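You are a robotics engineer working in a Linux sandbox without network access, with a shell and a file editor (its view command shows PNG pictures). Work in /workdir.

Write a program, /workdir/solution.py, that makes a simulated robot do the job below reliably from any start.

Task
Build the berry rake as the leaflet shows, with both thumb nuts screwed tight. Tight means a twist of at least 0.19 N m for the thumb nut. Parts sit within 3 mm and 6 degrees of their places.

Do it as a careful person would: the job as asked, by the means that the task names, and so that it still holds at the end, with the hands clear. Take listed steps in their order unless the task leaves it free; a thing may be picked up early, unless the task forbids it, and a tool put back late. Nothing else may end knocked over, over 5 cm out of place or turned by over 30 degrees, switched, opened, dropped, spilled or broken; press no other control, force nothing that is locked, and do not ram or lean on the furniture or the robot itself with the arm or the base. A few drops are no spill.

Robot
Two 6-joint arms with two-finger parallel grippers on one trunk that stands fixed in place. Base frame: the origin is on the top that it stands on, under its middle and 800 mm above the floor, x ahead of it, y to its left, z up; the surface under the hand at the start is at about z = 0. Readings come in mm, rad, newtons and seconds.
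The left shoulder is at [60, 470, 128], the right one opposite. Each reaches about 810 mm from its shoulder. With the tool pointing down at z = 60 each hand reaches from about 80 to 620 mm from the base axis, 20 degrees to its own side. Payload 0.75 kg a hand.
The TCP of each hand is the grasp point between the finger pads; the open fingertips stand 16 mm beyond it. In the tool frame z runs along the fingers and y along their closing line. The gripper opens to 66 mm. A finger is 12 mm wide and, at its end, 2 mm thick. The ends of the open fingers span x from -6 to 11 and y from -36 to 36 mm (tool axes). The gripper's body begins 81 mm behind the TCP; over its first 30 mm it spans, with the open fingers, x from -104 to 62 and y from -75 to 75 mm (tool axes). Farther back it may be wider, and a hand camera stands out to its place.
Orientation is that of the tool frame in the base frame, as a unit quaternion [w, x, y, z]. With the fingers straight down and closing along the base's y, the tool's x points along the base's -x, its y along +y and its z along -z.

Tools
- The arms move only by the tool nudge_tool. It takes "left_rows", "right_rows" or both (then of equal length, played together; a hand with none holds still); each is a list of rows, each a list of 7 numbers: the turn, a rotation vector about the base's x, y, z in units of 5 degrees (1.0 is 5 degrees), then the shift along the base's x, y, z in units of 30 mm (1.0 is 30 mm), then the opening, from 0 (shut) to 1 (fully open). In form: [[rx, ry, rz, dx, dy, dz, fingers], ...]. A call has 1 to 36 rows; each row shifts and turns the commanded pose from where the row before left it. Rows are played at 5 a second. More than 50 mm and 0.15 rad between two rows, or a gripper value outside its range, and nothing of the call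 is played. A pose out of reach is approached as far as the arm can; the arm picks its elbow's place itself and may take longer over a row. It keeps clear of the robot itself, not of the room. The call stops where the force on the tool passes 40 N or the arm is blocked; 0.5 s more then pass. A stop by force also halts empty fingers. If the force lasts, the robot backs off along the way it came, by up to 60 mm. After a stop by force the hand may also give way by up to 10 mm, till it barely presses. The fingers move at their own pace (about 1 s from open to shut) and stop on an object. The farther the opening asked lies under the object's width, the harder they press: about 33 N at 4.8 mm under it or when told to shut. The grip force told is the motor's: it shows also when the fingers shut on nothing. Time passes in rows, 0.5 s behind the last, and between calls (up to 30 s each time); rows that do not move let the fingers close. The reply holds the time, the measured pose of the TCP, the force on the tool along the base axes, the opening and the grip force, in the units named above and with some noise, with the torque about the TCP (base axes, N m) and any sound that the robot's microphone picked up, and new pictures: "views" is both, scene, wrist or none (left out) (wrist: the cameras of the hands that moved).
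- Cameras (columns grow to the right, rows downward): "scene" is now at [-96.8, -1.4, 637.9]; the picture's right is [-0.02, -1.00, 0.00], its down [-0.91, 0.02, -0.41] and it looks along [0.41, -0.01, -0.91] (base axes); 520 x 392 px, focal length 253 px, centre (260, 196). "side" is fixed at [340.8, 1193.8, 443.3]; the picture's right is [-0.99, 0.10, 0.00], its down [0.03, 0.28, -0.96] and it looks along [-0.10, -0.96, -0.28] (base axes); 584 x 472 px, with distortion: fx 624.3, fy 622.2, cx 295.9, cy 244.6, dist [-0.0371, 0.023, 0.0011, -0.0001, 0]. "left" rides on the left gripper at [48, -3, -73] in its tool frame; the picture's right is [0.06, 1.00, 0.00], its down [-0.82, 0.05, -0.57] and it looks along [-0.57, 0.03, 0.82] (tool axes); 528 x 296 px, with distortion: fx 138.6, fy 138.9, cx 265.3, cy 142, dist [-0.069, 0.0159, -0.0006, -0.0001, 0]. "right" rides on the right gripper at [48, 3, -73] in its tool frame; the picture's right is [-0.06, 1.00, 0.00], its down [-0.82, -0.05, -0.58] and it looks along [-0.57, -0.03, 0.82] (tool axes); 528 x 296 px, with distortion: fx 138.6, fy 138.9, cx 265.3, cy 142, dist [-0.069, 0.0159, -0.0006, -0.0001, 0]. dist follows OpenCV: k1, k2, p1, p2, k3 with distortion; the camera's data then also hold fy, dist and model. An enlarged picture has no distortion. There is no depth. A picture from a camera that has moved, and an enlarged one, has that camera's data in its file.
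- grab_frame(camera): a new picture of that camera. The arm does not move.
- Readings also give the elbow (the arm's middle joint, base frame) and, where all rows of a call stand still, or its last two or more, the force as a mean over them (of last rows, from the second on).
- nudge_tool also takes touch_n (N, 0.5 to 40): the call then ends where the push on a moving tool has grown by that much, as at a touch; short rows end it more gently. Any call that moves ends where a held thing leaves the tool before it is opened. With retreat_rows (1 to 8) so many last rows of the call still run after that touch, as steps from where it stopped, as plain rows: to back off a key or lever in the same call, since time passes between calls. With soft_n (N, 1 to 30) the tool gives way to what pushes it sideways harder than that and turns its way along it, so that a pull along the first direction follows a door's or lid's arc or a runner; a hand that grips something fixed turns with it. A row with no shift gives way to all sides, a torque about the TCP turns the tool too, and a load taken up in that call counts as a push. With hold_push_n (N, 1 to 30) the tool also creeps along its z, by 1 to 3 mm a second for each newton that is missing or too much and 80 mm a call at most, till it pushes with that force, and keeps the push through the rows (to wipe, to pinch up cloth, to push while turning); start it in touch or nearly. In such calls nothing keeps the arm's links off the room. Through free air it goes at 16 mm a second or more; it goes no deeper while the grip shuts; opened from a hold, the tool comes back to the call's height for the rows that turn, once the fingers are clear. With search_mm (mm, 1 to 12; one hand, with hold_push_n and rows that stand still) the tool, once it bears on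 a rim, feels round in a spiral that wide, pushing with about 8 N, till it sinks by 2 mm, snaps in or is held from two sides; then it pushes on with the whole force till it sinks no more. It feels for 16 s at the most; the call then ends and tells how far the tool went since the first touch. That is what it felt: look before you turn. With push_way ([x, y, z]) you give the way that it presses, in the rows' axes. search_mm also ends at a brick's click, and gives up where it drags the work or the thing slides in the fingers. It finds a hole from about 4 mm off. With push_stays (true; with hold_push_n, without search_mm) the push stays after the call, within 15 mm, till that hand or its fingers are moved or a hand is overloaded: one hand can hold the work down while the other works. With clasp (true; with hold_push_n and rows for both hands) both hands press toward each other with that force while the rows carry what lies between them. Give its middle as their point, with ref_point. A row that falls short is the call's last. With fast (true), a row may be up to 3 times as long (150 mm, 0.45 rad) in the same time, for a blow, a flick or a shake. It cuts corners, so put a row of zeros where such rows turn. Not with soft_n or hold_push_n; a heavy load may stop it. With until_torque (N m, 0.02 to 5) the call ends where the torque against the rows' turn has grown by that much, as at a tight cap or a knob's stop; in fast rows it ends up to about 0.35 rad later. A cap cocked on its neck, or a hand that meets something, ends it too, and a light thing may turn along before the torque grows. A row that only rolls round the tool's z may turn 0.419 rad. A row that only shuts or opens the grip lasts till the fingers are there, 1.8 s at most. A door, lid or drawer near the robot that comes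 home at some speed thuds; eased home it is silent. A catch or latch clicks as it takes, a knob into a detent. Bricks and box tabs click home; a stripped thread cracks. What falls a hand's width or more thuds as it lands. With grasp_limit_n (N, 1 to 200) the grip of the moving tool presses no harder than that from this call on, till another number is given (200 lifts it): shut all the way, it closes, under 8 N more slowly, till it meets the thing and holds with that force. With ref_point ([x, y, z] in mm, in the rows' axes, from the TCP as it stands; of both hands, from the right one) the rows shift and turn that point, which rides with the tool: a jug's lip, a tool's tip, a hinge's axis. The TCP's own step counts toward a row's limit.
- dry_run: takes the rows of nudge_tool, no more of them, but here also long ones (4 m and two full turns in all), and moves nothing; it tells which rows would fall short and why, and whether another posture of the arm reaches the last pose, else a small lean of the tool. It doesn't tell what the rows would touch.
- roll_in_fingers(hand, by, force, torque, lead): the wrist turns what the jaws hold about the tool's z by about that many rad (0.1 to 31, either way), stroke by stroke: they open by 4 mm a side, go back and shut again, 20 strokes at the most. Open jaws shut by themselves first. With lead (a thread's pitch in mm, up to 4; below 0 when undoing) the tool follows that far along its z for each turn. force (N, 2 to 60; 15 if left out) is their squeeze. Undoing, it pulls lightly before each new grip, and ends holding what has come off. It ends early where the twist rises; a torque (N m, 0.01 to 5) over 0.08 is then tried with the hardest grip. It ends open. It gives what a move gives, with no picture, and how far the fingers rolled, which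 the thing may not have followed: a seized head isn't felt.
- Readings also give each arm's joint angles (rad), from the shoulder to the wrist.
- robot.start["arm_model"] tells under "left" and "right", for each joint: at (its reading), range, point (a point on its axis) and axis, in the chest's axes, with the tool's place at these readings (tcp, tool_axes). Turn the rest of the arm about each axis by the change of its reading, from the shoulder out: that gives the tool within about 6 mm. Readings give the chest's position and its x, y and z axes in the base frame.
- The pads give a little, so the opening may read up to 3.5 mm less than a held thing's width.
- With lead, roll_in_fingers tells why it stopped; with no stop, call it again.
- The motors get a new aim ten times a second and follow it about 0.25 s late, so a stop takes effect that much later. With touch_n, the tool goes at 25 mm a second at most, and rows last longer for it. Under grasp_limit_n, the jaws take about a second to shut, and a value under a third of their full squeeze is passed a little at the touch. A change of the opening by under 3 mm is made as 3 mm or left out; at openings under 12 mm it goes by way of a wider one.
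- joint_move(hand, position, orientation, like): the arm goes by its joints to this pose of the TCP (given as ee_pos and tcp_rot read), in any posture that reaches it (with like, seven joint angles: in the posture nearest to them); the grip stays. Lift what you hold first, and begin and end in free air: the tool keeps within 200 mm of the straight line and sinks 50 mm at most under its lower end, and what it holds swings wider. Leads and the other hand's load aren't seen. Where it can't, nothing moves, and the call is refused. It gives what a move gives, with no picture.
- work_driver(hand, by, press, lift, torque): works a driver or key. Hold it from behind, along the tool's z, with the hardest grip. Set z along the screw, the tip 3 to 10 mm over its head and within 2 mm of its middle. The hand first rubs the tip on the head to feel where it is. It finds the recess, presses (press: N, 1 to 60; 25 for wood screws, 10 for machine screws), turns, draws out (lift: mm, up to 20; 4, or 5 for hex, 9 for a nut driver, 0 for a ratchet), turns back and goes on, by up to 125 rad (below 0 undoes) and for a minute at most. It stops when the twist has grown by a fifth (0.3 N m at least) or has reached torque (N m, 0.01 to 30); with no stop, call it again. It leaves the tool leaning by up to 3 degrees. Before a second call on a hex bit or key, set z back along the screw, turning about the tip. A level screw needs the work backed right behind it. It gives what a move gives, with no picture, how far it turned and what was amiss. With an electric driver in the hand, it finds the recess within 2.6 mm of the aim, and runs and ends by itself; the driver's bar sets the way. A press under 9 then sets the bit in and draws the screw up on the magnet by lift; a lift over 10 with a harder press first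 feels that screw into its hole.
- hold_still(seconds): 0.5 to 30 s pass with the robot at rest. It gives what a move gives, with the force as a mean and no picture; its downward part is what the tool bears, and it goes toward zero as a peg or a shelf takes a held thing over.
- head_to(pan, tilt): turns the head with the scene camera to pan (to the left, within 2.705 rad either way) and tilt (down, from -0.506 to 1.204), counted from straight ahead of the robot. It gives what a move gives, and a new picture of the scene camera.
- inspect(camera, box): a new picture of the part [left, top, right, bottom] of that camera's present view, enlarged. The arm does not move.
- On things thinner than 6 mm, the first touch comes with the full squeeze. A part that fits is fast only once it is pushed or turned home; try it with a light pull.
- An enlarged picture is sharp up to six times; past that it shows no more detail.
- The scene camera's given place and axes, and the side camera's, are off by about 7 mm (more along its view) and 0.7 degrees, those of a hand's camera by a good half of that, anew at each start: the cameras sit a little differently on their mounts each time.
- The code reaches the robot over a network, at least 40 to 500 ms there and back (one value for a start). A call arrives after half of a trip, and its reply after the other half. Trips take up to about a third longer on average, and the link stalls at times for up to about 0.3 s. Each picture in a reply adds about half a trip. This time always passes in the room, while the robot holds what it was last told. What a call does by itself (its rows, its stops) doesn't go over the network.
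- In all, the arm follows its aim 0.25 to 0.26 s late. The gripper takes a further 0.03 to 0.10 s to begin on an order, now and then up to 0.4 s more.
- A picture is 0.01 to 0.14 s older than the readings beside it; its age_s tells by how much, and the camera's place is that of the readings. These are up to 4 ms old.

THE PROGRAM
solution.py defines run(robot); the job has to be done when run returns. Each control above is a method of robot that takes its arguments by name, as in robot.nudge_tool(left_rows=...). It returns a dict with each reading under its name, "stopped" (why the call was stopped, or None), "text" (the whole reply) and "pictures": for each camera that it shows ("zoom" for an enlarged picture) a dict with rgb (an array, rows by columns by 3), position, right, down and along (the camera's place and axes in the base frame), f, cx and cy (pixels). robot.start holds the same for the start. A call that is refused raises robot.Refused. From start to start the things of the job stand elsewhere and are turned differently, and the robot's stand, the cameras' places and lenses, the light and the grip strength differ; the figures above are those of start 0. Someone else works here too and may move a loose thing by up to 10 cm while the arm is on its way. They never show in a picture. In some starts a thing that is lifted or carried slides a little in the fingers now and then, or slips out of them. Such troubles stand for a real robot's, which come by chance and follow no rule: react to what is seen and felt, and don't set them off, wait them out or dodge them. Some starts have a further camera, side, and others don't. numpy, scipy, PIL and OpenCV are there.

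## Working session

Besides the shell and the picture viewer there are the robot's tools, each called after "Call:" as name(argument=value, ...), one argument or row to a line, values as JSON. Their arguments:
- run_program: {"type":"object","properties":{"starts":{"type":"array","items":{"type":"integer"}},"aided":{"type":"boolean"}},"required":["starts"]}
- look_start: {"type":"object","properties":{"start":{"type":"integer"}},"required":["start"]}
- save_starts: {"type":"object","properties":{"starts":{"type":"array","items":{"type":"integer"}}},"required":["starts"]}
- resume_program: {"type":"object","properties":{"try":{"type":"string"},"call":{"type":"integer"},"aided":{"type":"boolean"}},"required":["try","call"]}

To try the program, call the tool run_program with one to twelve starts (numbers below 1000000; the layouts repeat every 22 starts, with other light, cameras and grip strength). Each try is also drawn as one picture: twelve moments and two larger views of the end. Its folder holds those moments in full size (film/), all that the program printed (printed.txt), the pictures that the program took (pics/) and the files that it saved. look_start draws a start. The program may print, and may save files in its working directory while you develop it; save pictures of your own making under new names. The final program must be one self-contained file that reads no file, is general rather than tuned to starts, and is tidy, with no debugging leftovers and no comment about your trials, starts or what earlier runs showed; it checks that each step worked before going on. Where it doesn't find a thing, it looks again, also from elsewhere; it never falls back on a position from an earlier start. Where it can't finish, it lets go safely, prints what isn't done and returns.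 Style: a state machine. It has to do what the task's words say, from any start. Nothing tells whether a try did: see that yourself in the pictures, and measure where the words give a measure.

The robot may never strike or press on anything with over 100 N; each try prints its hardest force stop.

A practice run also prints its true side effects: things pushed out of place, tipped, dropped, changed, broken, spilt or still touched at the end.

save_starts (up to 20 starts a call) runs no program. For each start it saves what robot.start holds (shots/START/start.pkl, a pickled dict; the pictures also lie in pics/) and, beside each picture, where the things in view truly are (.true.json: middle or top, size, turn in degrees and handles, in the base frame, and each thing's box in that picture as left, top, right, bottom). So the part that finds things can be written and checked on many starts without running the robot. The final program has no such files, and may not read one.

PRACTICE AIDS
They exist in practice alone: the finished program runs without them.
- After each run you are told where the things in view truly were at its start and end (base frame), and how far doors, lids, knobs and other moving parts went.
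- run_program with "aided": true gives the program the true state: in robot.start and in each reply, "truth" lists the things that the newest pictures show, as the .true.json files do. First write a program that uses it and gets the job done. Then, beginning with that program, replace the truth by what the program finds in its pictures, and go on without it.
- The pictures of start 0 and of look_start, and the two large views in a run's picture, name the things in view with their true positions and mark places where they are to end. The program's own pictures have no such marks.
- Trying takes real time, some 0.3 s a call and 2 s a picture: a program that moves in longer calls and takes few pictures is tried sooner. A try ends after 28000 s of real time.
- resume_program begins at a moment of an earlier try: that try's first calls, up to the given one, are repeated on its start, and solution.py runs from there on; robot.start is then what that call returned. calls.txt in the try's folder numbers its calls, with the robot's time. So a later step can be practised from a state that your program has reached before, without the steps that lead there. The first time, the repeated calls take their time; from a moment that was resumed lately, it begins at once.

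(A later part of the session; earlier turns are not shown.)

```bash
cd /workdir && cat src/40_arm.py dev/hooks.py
```

```text
# ---------------------------------------------------------------- the arms

class Setback(Exception):
    """A step didn't work; the state machine decides what to try next."""


class Link:
    """The robot with its newest readings."""

    def __init__(self, robot):
        self.robot, self.readings = robot, robot.start

    def call(self, tool, **arguments):
        reply = getattr(self.robot, tool)(**arguments)
        if 'left_ee_pos' in reply:
            self.readings = reply
        return reply

    def enlarge(self, camera, whole, points, most=6.0):
        """An enlarged picture that holds the points; whole is a View with that camera's lens and place."""
        size = np.array([whole.width, whole.height], float)
        uv = np.clip(whole.project(points), 0, size)
        half = size / 2 * np.clip((np.ptp(uv, axis=0) / size).max(), 1 / most, 1)
        middle = np.clip((uv.min(axis=0) + uv.max(axis=0)) / 2, half, size - half)
        return self.call('inspect', camera=camera, box=np.r_[middle - half, middle + half].round(1).tolist())['pictures']['zoom']


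class Arm:
    """One arm. Its poses are true ones: the readings with a calibration learnt from its camera."""
    FULL_OPENING = 66.0
    LONGEST_REACH = 600.0
    # Calibration: joint zeros, sag of three joints, shift of the foot, twist of the camera's mount.
    DOUBT = np.r_[np.radians([1.0, 1.5, 1.5, 2.5, 2.5, 3.0, 0.3, 0.3, 0.3]), 9, 9, 1.5, np.radians([0.5] * 3), 3, 3, 7]
    SCATTER = np.radians([0.06, 0.07, 0.07, 0.08, 0.08, 0.1])

    def __init__(self, link, name):
        self.link, self.name = link, name
        start = link.robot.start
        model = start['arm_model'][name]
        chest = frame(np.array(start['chest axes']).T, start['chest position'])
        self.used = [j for j, axis in enumerate(model['axis']) if np.linalg.norm(axis) > 0.5]
        self.axes = unit(np.array(model['axis'])[self.used] @ chest[:3, :3].T)
        self.points = apply(chest, np.array(model['point'])[self.used])
        self.zero = np.array(model['at'])[self.used]
        self.range = np.array(model['range'])[self.used]
        self.end = chest @ frame(Rotation.from_matrix(np.array(model['tool_axes']).T).as_matrix(), model['tcp'])
        self.shoulder = self.points[1]
        self.side = np.sign(self.shoulder[1])
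        self.lens = start['pictures'][name]
        self.given_mount = inv(self.end) @ camera_pose(self.lens)
        self.error, self.covariance = np.zeros(len(self.DOUBT)), np.diag(self.DOUBT ** 2)
        self.sightings = []
        self.slack = np.zeros(6)
        self.order = start[name + '_opening']
        self.held, self.in_hand = None, None
        self.read()
        self.aim = self.chain(self.q)[0]
        if self.aim[2, 2] < -0.999:
            # A hand that hangs about straight down has been told exactly that.
            self.aim = twisted(self.aim, np.r_[np.cross(self.aim[:3, 2], (0, 0, -1)), 0, 0, 0], self.aim[:3, 3])

    # ---- kinematics

    def chain(self, q):
        """The tool's pose, the Jacobian and the joints' places at these angles."""
        T, axes, points = np.eye(4), [], []
        for axis, point, angle in zip(self.axes, self.points, q - self.zero):
            axes.append(T[:3, :3] @ axis)
            points.append(apply(T, point))
            R = turn_matrix(axis * angle)
            T = T @ frame(R, point - R @ point)
        T, axes, points = T @ self.end, np.array(axes), np.array(points)
        return T, np.r_[axes.T, np.cross(axes, T[:3, 3] - points).T], points

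    def true_tool(self, q, error=None):
        error = self.error if error is None else error
        J = self.chain(q)[1]
        sag = np.zeros(6)
        sag[[1, 2, 4]] = error[6:9] * J[5, [1, 2, 4]] / (500, 300, 200)
        return shifted(self.chain(q + error[:6] + sag)[0], *error[9:12])

    def mount(self, error=None):
        error = self.error if error is None else error
        return self.given_mount @ twisted(np.eye(4), error[12:], np.zeros(3))

    def solve(self, T, margin=0.0):
        """The joint angles for a true pose of the tool, or None where it is out of reach."""
        wrist = apply(T, (0, 0, -200)) - self.error[9:12] - self.shoulder
        if not 150 < np.linalg.norm(wrist) < self.LONGEST_REACH - margin or np.hypot(*wrist[:2]) < 70:
            return None
        q = np.array([np.arctan2(-self.side * wrist[1], wrist[0]), 0.1, 1.6, 0.0, 1.3, 0.0])
        q[5] = wrap(q[5] + turn_vector(T @ inv(self.chain(q)[0])) @ self.chain(q)[1][:3, 5], 2 * np.pi)
        for _ in range(30):
            miss = twist_between(self.true_tool(q), T)
            if np.abs(miss[:3]).max() < 2e-4 and np.abs(miss[3:]).max() < 0.03:
                q[5] = wrap(q[5], 2 * np.pi)
                within = (q > self.range[:, 0] + 0.06).all() and (q < self.range[:, 1] - 0.06).all()
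                return q if within and q[4] > 0.25 else None
            step = np.linalg.lstsq(self.chain(q)[1], miss, rcond=None)[0]
            q = q + step * min(1.0, 0.4 / np.abs(step).max())
        return None

    # ---- readings and pictures

    def read(self, given=None):
        """Takes over the newest readings; the tool's pose as read sharpens the rounded joint angles."""
        readings = self.link.readings
        weight = 1 / np.array([3e-4] * 3 + [0.1] * 3)
        if given is None:
            w, x, y, z = readings[self.name + '_tcp_rot']
            given = frame(Rotation.from_quat([x, y, z, w]).as_matrix(), readings[self.name + '_ee_pos'])
            weight[:3] /= 2.5
        q = np.array(readings[self.name + '_joint angles'])[self.used]
        T, J, _ = self.chain(q)
        A = np.r_[J * weight[:, None], np.eye(6) / 5e-4]
        self.q = q + np.linalg.lstsq(A, np.r_[twist_between(T, given) * weight, np.zeros(6)], rcond=None)[0]
        self.tool = self.true_tool(self.q)
        self.opening = readings[self.name + '_opening']
        self.force = np.array(readings[self.name + '_wrist_force'])

    def view(self, points=None, most=6.0):
        """A picture of these points, or else of all that lies ahead of the fingers."""
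        if points is None:
            points = apply(self.tool @ self.mount(), [(x, y, 100) for x in (-95, 95) for y in (-85, 15)])
        picture = self.link.enlarge(self.name, View(self.lens, self.tool @ self.mount()), points, most)
        self.read(camera_pose(picture) @ inv(self.given_mount))
        return View(picture, self.tool @ self.mount())

    def finger_masks(self):
        return [(shape, self.tool @ pose(y=k * self.opening / 2)) for k, shape in FINGER_MASKS.items()]

    def cloud(self, T, opening=None):
        """Points all over the gripper and what it holds, with the tool at T."""
        points = gripper_cloud(max(self.opening, self.order) if opening is None else opening)
        if self.held is not None:
            points = np.vstack([points, apply(self.in_hand, self.held.shape.cloud)])
        return apply(T, points)

    # ---- calibration

    def _camera(self, q, error):
        """The camera's pose at these joint angles; with none, its pose in the tool frame."""
        return self.mount(error) if q is None else self.true_tool(q, error) @ self.mount(error)

    def _camera_slopes(self, q, pivot):
        here = self._camera(q, self.error)
        return np.array([twist_between(here, self._camera(q, self.error + step), pivot) / step.sum()
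                         for step in np.diag(self.DOUBT * 1e-3)]).T

    def doubt(self):
        """The covariance of the camera's pose now, about the TCP."""
        G = self._camera_slopes(self.q, self.tool[:3, 3])
        return G @ self.covariance @ G.T + np.diag(spread(0.25, 0.25, 0.6, 0.6) ** 2)

    def learn(self, q, camera, pivot, evidence):
        """Adds a measured pose of the camera and fits the calibration to all such poses anew."""
        noise = np.linalg.inv(evidence + np.diag(spread(20, 20, 50, 50) ** -2)) + np.diag(spread(0.12, 0.12, 0.3, 0.3) ** 2)
        self.sightings.append([q, camera, pivot, np.linalg.inv(noise), None])
        for again in range(2):
            H, b = np.diag(self.DOUBT ** -2), -self.error / self.DOUBT ** 2
            for sighting in self.sightings:
                q, camera, pivot, weight, G = sighting
                if G is None or len(self.sightings) < 5:
                    G = sighting[4] = self._camera_slopes(q, pivot)
                miss = twist_between(self._camera(q, self.error), camera, pivot)
                if again:
                    weight = weight / (1 + miss @ weight @ miss / 25)
                H, b = H + G.T @ weight @ G, b + G.T @ weight @ miss
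            self.covariance = np.linalg.inv(H)
            self.error = self.error + self.covariance @ b
        self.tool = self.true_tool(self.q)

    def sight_fingers(self):
        """Measures where the camera sits against the open fingertips."""
        tips = [(x, y, z) for x, z in ((14, 24), (-8, -8)) for y in (-50, 50)]
        view = self.view(apply(self.tool, tips))
        view.place = self.mount()
        fingers = [(shape, pose(y=k * self.opening / 2)) for k, shape in FINGERS.items()]
        pivot = np.array([0, 0, TIP_Z])
        G = self._camera_slopes(None, pivot)
        fit = Fitter([view], fingers, np.eye(4), G @ self.covariance @ G.T, pivot=pivot).search(30)
        if fit.good(0.45, 30):
            self.learn(None, inv(fit.T) @ view.place, pivot, fit.evidence)
        return fit.good(0.45, 30)

    # ---- moving

    def _play(self):
        """Half the band within which friction holds each joint against its motor."""
        reach = abs(self.chain(self.q)[1][5, 1])
        return np.radians([0.28, 0.08 + 0.0012 * reach, 0.33, 0.1, 0.16, 0.26])

    def send(self, poses, rest=1, widest=0.145, **options):
        """Plays the steps between these poses, as the motors count them; returns the last reply."""
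        fingers = float(np.clip(self.order / self.FULL_OPENING, 0, 1))
        rows = []
        for step in map(twist_between, poses, poses[1:]):
            count = int(max(np.linalg.norm(step[:3]) / widest, np.linalg.norm(step[3:]) / 48)) + 1
            rows += [step / count] * count
        rows += [np.zeros(6)] * rest
        for row in rows:
            self.aim = twisted(self.aim, row, self.aim[:3, 3])
        rows = [np.r_[np.degrees(row[:3]) / 5, row[3:] / 30, fingers].round(5).tolist() for row in rows]
        for first in range(0, len(rows), 36):
            reply = self.link.call('nudge_tool', **{self.name + '_rows': rows[first:first + 36]}, **options)
            if reply['stopped']:
                break
        self.read()
        if reply['stopped']:
            self.aim, self.slack = self.chain(self.q)[0], np.zeros(6)
            if not options:
                raise Setback('the %s arm was stopped: %s' % (self.name, reply['stopped']))
        return reply

    def lag(self):
        """How far the commanded pose lies below the pose reached."""
        return self.chain(self.q)[0][2, 3] - self.aim[2, 3]

    def drive(self, path, chosen=None, eagerness=0.8, **options):
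        """Follows a list of joint angles; each joint's aim leads it by what friction holds back."""
        before, play = self.q, self._play()
        start = command = before + self.slack * play
        poses, last, slack = [self.chain(start)[0]], before, self.slack
        for q in path:
            moving = np.abs(q - last) > np.radians(0.05) if chosen is None else chosen
            going = np.sign(q - last)
            lead = np.where(going * slack > eagerness, slack, eagerness * going)
            slack = np.where(moving, lead, slack if chosen is None else 0.6 * slack)
            command, last = q + slack * play, q
            poses.append(self.chain(command)[0])
        reply = self.send(poses, **options)
        went = self.q - before
        self.slack = np.clip((command - self.q) / play, -1, 1)
        self.slack = np.where((np.abs(went) > np.radians(0.12)) & (went * slack > 0), np.sign(went), self.slack)
        if reply['stopped']:
            self.slack = np.zeros(6)
        return reply

    def line(self, A, B, pace=25.0):
        """Joint angles that take the TCP straight from A to B, or None."""
        qa = self.q if A is None else self.solve(A)
        A = self.tool if A is None else A
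        qb = self.solve(B)
        if qa is None or qb is None:
            return None
        count = int(np.ceil(max(np.linalg.norm(B[:3, 3] - A[:3, 3]) / pace, np.abs(qb - qa).max() * 200 / pace,
                                np.linalg.norm(turn_vector(B @ inv(A))) * 220 / pace, 0.5)))
        path = []
        for share in np.arange(1, count) / count:
            q = qa + share * (qb - qa)
            aim = frame(self.true_tool(q)[:3, :3], A[:3, 3] + share * (B[:3, 3] - A[:3, 3]))
            for _ in range(4):
                step = np.linalg.lstsq(self.chain(q)[1], twist_between(self.true_tool(q), aim), rcond=None)[0]
                q = q + step * min(1.0, 0.3 / max(np.abs(step).max(), 1e-9))
            path.append(q)
        return path + [qb]

    def move(self, goal, pace=20.0, **options):
        path = self.line(None, goal, pace)
        if path is None:
            raise Setback('out of reach')
        return self.drive(path, **options)

    def misses(self, goal, points, within):
        """The matrix that turns a twist of the tool into the points' moves, in units of their tolerance."""
        levers = apply(self.tool, points) - self.tool[:3, 3]
        return np.vstack([np.c_[np.cross(lever, np.eye(3)), np.eye(3)] / np.array(within)[:, None] for lever in levers])

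    def trim(self, goal, points, within):
        """One small step toward the goal, by those joints whose scatter is worth it; False where none is."""
        A = np.vstack([self.misses(goal, points, within) / np.sqrt(len(points)), np.c_[np.eye(3) * 50, np.zeros((3, 3))]])
        miss, AJ = A @ twist_between(self.tool, goal), A @ self.chain(self.q)[1]
        scatter = (np.linalg.norm(AJ, axis=0) * self.SCATTER) ** 2
        best = (miss @ miss, np.zeros(6, bool), np.zeros(6))
        for code in range(1, 64):
            chosen, step = (code >> np.arange(6)) & 1 > 0, np.zeros(6)
            step[chosen] = np.linalg.lstsq(AJ[:, chosen], miss, rcond=None)[0]
            cost = ((AJ @ step - miss) ** 2).sum() + 0.5 * scatter[chosen].sum()
            if cost < best[0]:
                best = (cost, chosen, step)
        if best[1].any():
            self.drive([self.q + best[2]], best[1], 0.7)
        return bool(best[1].any())

    def settle(self, goal, within, points=((TIP_X, 0, TIP_Z),), tries=12):
        """Brings points of the tool frame to their places, within so many mm along x, y and z, against the joints' friction."""
        miss = twist_between(self.tool, goal)
        if np.linalg.norm(miss[3:]) > 6 or np.linalg.norm(miss[:3]) > 0.05:
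            self.move(goal, 10.0)
        for attempt in range(tries):
            miss = twist_between(self.tool, goal)
            leeway = 1 + max(0, attempt - 5) / 10
            if np.abs(self.misses(goal, points, within) @ miss).max() < leeway and np.linalg.norm(miss[:3]) < 0.02 * leeway:
                return True
            if not self.trim(goal, points, within):
                break
        return False

    def roll(self, angle, pace, **options):
        """Turns the wrist alone, by so many degrees a row; returns why it was stopped, if it was."""
        self.slack[5] = np.sign(angle)
        return self.send([self.aim, self.aim @ pose(rz=angle)], 0, np.radians(pace), **options)['stopped']

    def roll_freely(self, angle):
        """Turns the empty hand; a wobble of its axis tells that the aim is reckoned askew, which is put right."""
        aim, before = self.aim, self.chain(self.q)[0]
        self.roll(angle, 20.0)
        if abs(angle) > 40:
            x, y, _ = (self.chain(self.q)[0] - before)[:3, 2] @ aim[:3, :3]
            skew = 0.5 * complex(x, y) / (np.exp(1j * np.radians(angle)) - 1)
            self.aim = self.aim @ frame(turn_matrix((-skew.imag, skew.real, 0)), np.zeros(3))

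    def grip(self, opening, **options):
        """Sets the fingers and waits for them; returns the opening reached."""
        self.order = float(np.clip(opening, 0, self.FULL_OPENING))
        self.send([], rest=2, **options)
        return self.opening


# ======== DEV HOOKS
import pickle, sys, time, os
from PIL import Image
_LAST = [0]; _LOG = open('log.txt', 'w'); _N = [0, 0]; _JOB = [None]; _TRUTH = {}
def log(*a):
    j = _JOB[0]
    print('[%d %.0f]' % (_N[0], j.link.readings['clock'] if j else 0), *a, file=_LOG, flush=True)
np.set_printoptions(suppress=True, linewidth=200, precision=2)
def tw(t): return np.r_[np.degrees(t[:3]), t[3:]].round(2)
_print = print
def print(*a, **k):
    if 'file' in k: return _print(*a, **k)
    log('PRINT', *a)
    if not str(a[0]).startswith('the ') or LOUD: _print('[%d]' % _N[0], *a)
LOUD = False
_call = Link.call
def call(self, tool, **k):
    _N[0] += 1
    r = _call(self, tool, **k)
    t = r.get('truth')
    if t:
        _TRUTH['now'] = t if isinstance(t, list) else t['things']
    if r.get('stopped'): log('STOPPED', tool, r['stopped'])
    if tool not in ('nudge_tool', 'inspect', 'head_to', 'grab_frame') or 'ound' in r['text']: log('TEXT', tool, {a: b for a, b in k.items() if 'rows' not in a}, ' / '.join(l for l in r['text'].split('\n') if not l.startswith(('left_', 'right_', 'chest', 'head', 'clock')))[:400])
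    return r
Link.call = call
def _overlay(view, group, T, occ, name):
    im = (255 * (view.rgb / 255) ** 0.7).astype(np.uint8); s = 1.5
    im = cv2.resize(im, None, fx=s, fy=s, interpolation=cv2.INTER_CUBIC)
    o = Outline(view, group, T, occ, 900)
    for u, v in o.at(T)[1] if len(o.P) else ():
        cv2.circle(im, (int(((u + .5) * s - .5) * 16), int(((v + .5) * s - .5) * 16)), 12, (0, 255, 0), -1, cv2.LINE_AA, 4)
    Image.fromarray(im).save(name, quality=88)
_search = Fitter.search
def _fsearch(self, *a, **k):
    f = _search(self, *a, **k); who = sys._getframe(1).f_code.co_name
    if who == 'fitted':
        who = sys._getframe(2).f_code.co_name
        if a[0] in (200, 150):
            if f.match > _LAST[0] + 0.02: log('  wide', who, '%.2f' % f.match, tw(twist_between(self.guess, f.T, self.pivot)))
            return f
    _LAST[0] = f.match; _N[1] += 1
    name = 'f%03d_%s.jpg' % (_N[1], who)
    log('  fit', name, 'match %.2f n %d' % (f.match, f.count), tw(twist_between(self.guess, f.T, self.pivot)))
    _overlay(self.views[0], self.group, f.T, self.occluders, name)
    return f
Fitter.search = _fsearch
_identify = identify
def identify(view, part, point, world, fingers=()):
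    f = _identify(view, part, point, world, fingers); _N[1] += 1; name = 'f%03d_identify.jpg' % _N[1]
    if f.T is not None:
        log('  identify', name, part.name, 'match %.2f n %d' % (f.match, f.count), apply(f.T, part.shape.middle), 'yaw %.0f tilt %.0f' % (yaw_of(f.T), tilt_of(f.T)))
        _overlay(view, [(part.shape, np.eye(4))], f.T, [], name)
    return f
_settle = Arm.settle
def settle(self, goal, within, points=((TIP_X, 0, TIP_Z),), *a, **k):
    n = _N[0]; r = _settle(self, goal, within, points, *a, **k)
    if not r or _N[0] - n > 3 or min(within) < 0.8: log('  settle', r, _N[0] - n, (apply(self.tool, points) - apply(goal, points)).round(1).tolist())
    return r
_drive = Arm.drive; _DR = open('drives.pkl', 'wb')
def drive(self, path, chosen=None, *a, **k):
    q0, aim0, s0 = self.q, self.aim, self.slack; r = _drive(self, path, chosen, *a, **k)
    pickle.dump(dict(arm=self.name, n=_N[0], who=sys._getframe(2).f_code.co_name, q0=q0, q1=self.q, want=path[-1], rows=len(path), chosen=chosen, s0=s0, aim0=aim0, aim1=self.aim, play=self._play(), F=self.force), _DR); _DR.flush()
    return r
Arm.drive = drive
Arm.settle = settle
_move = Arm.move
def move(self, goal, *a, **k):
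    before = self.tool; r = _move(self, goal, *a, **k)
    if sys._getframe(1).f_code.co_name in ('sink', 'slot_in'):
        log('    ', sys._getframe(1).f_code.co_name, '%.1f>%.1f' % (before[2, 3] - goal[2, 3], before[2, 3] - self.tool[2, 3]), tw(twist_between(goal, self.tool))[3:5].round(1), 'F', self.force.round(0))
    return r
Arm.move = move
_grip = Arm.grip
def grip(self, o, **k):
    r = _grip(self, o, **k)
    if sys._getframe(1).f_code.co_name == 'stroke': return r
    log('  grip %.1f -> %.1f force %.0f' % (o, r, self.link.readings[self.name + '_gripper_force'])); return r
Arm.grip = grip
_roll = Arm.roll
def roll(self, angle, *a, **k):
    q = self.q[5]; r = _roll(self, angle, *a, **k)
    if k.get('until_torque', 0) > 0.15 or r: log('  roll %.0f went %.0f' % (angle, np.degrees(self.q[5] - q)), k, 'M', self.link.readings[self.name + '_moment'][2], 'F', self.force, 'open', self.opening, 'z %.1f' % self.tool[2, 3], bool(r))
    return r
Arm.roll = roll
def _nuts():
    t = _TRUTH.get('now', []); b = [x for x in t if x['name'] == 'rake body']
    return b and [int(wrap(x['yaw'] - b[0]['yaw'])) for x in sorted(t, key=lambda x: x['centre'][1]) if x['name'] == 'thumb nut' and x['centre'][2] > 90]
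_cs = Hand.check_seated
def check_seated(self, part, seat):
    r = _cs(self, part, seat)
    if sys._getframe(1).f_code.co_name != 'close_in': log('  off', part.name, tw(np.kron(np.eye(2), self.world.body[:3, :3].T) @ r), _nuts())
    return r
Hand.check_seated = check_seated
_sh = Hand.sight_held
def sight_held(self, *a, **k):
    before = self.arm.in_hand; _sh(self, *a, **k); t = tw(twist_between(before, self.arm.in_hand, np.array([TIP_X, 0, TIP_Z - 4])))
    if np.abs(t[:3]).max() > 4 or np.abs(t[3:]).max() > 2.5: log('PRINT slid', self.arm.held.name, t.round(0))
Hand.sight_held = sight_held
_ci = Hand.close_in
def close_in(self, nut):
    T = self.arm.tool; h = _ci(self, nut); log('  nut in tool', apply(inv(T), nut.middle()).round(1), 'h %.1f' % h, _nuts()); return h
Hand.close_in = close_in
_mb = World.move_body
def move_body(self, T):
    _mb(self, T); log('  body', T[:3, 3].round(1), 'yaw %.1f tilt %.1f' % (yaw_of(T), tilt_of(T)))
World.move_body = move_body
def _dump(job, name):
    w = job.world
    d = dict(n=_N[0], state=name, number=job.number, board=w.board, body=w.body, corr=job.head.correction, whole=job.head.whole,
             parts={k: (p.T, p.seat, p.tight) for k, p in w.parts.items()}, start={k: v for k, v in job.link.robot.start.items() if k != 'truth'}, hands={})
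    d['whole'] = None if d['whole'] is None else dict(vars(d['whole']))
    d['start']['pictures'] = {k: v for k, v in d['start']['pictures'].items() if k in ('left', 'right')}
    for k, h in job.hands.items():
        a = h.arm
        d['hands'][k] = dict(error=a.error, covariance=a.covariance, slack=a.slack, order=a.order, aim=a.aim, in_hand=a.in_hand, held=a.held and a.held.name, pinch=h.pinch and tuple(h.pinch), q=a.q)
    t = job.transfer
    d['transfer'] = t and (t.cost, t.part.name, t.arm.name, tuple(t.pinch), t.start, t.goal, t.seat)
    pickle.dump(d, open('state_%d.pkl' % _N[0], 'wb'))
def restore(robot, path):
    d = pickle.load(open(path, 'rb')); now = robot.start
    class R:
        start = d['start']; Refused = robot.Refused
        def __getattr__(s, n): return getattr(robot, n)
    job = Job(R()); _JOB[0] = job; w = job.world; _N[0] = d['n']
    job.link.readings = now if 'left_ee_pos' in now else job.link.call('hold_still', seconds=0.5)
    job.number, w.board, w.body, job.head.correction = d['number'], d['board'], d['body'], d['corr']
    job.head.whole = View.__new__(View); vars(job.head.whole).update(d['whole'])
    for k, v in d['parts'].items(): w.parts[k].T, w.parts[k].seat, w.parts[k].tight = v
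    for k, v in d['hands'].items():
        h = job.hands[k]; a = h.arm
        a.error, a.covariance, a.slack, a.order, a.aim, a.in_hand = (v[x] for x in ('error', 'covariance', 'slack', 'order', 'aim', 'in_hand'))
        h.calibrated = True; a.held = v['held'] and w.parts[v['held']]; h.pinch = v['pinch'] and Pinch(*v['pinch']); a.read()
    t = d['transfer']
    job.transfer = t and Transfer(t[0], w.parts[t[1]], job.hands[t[2]].arm, Pinch(*t[3]), *t[4:])
    return job, State[d['state'].upper()]
for _s in State:
    if _s is not State.END:
        def _wrap(name, f):
            def g(self):
                _JOB[0] = self
                t = self.transfer
                log('==', name.upper(), '' if name not in ('pick',) else '%s %s cost %.1f lean %.0f yaw %.0f ->' % (t.part.name, t.arm.name, t.cost, np.degrees(np.arccos(-t.pinch.tool[2, 2])), yaw_of(t.start @ t.pinch.tool @ pose(ry=180))) + str(t.goal[:3, 3]))
                if name in ('locate', 'pick', 'fit', 'screw', 'recover', 'set_down', 'verify', 'finish', 'retighten', 'regrip'): _dump(self, name)
                return f(self)
            return g
        setattr(Job, _s.name.lower(), _wrap(_s.name.lower(), getattr(Job, _s.name.lower())))
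```

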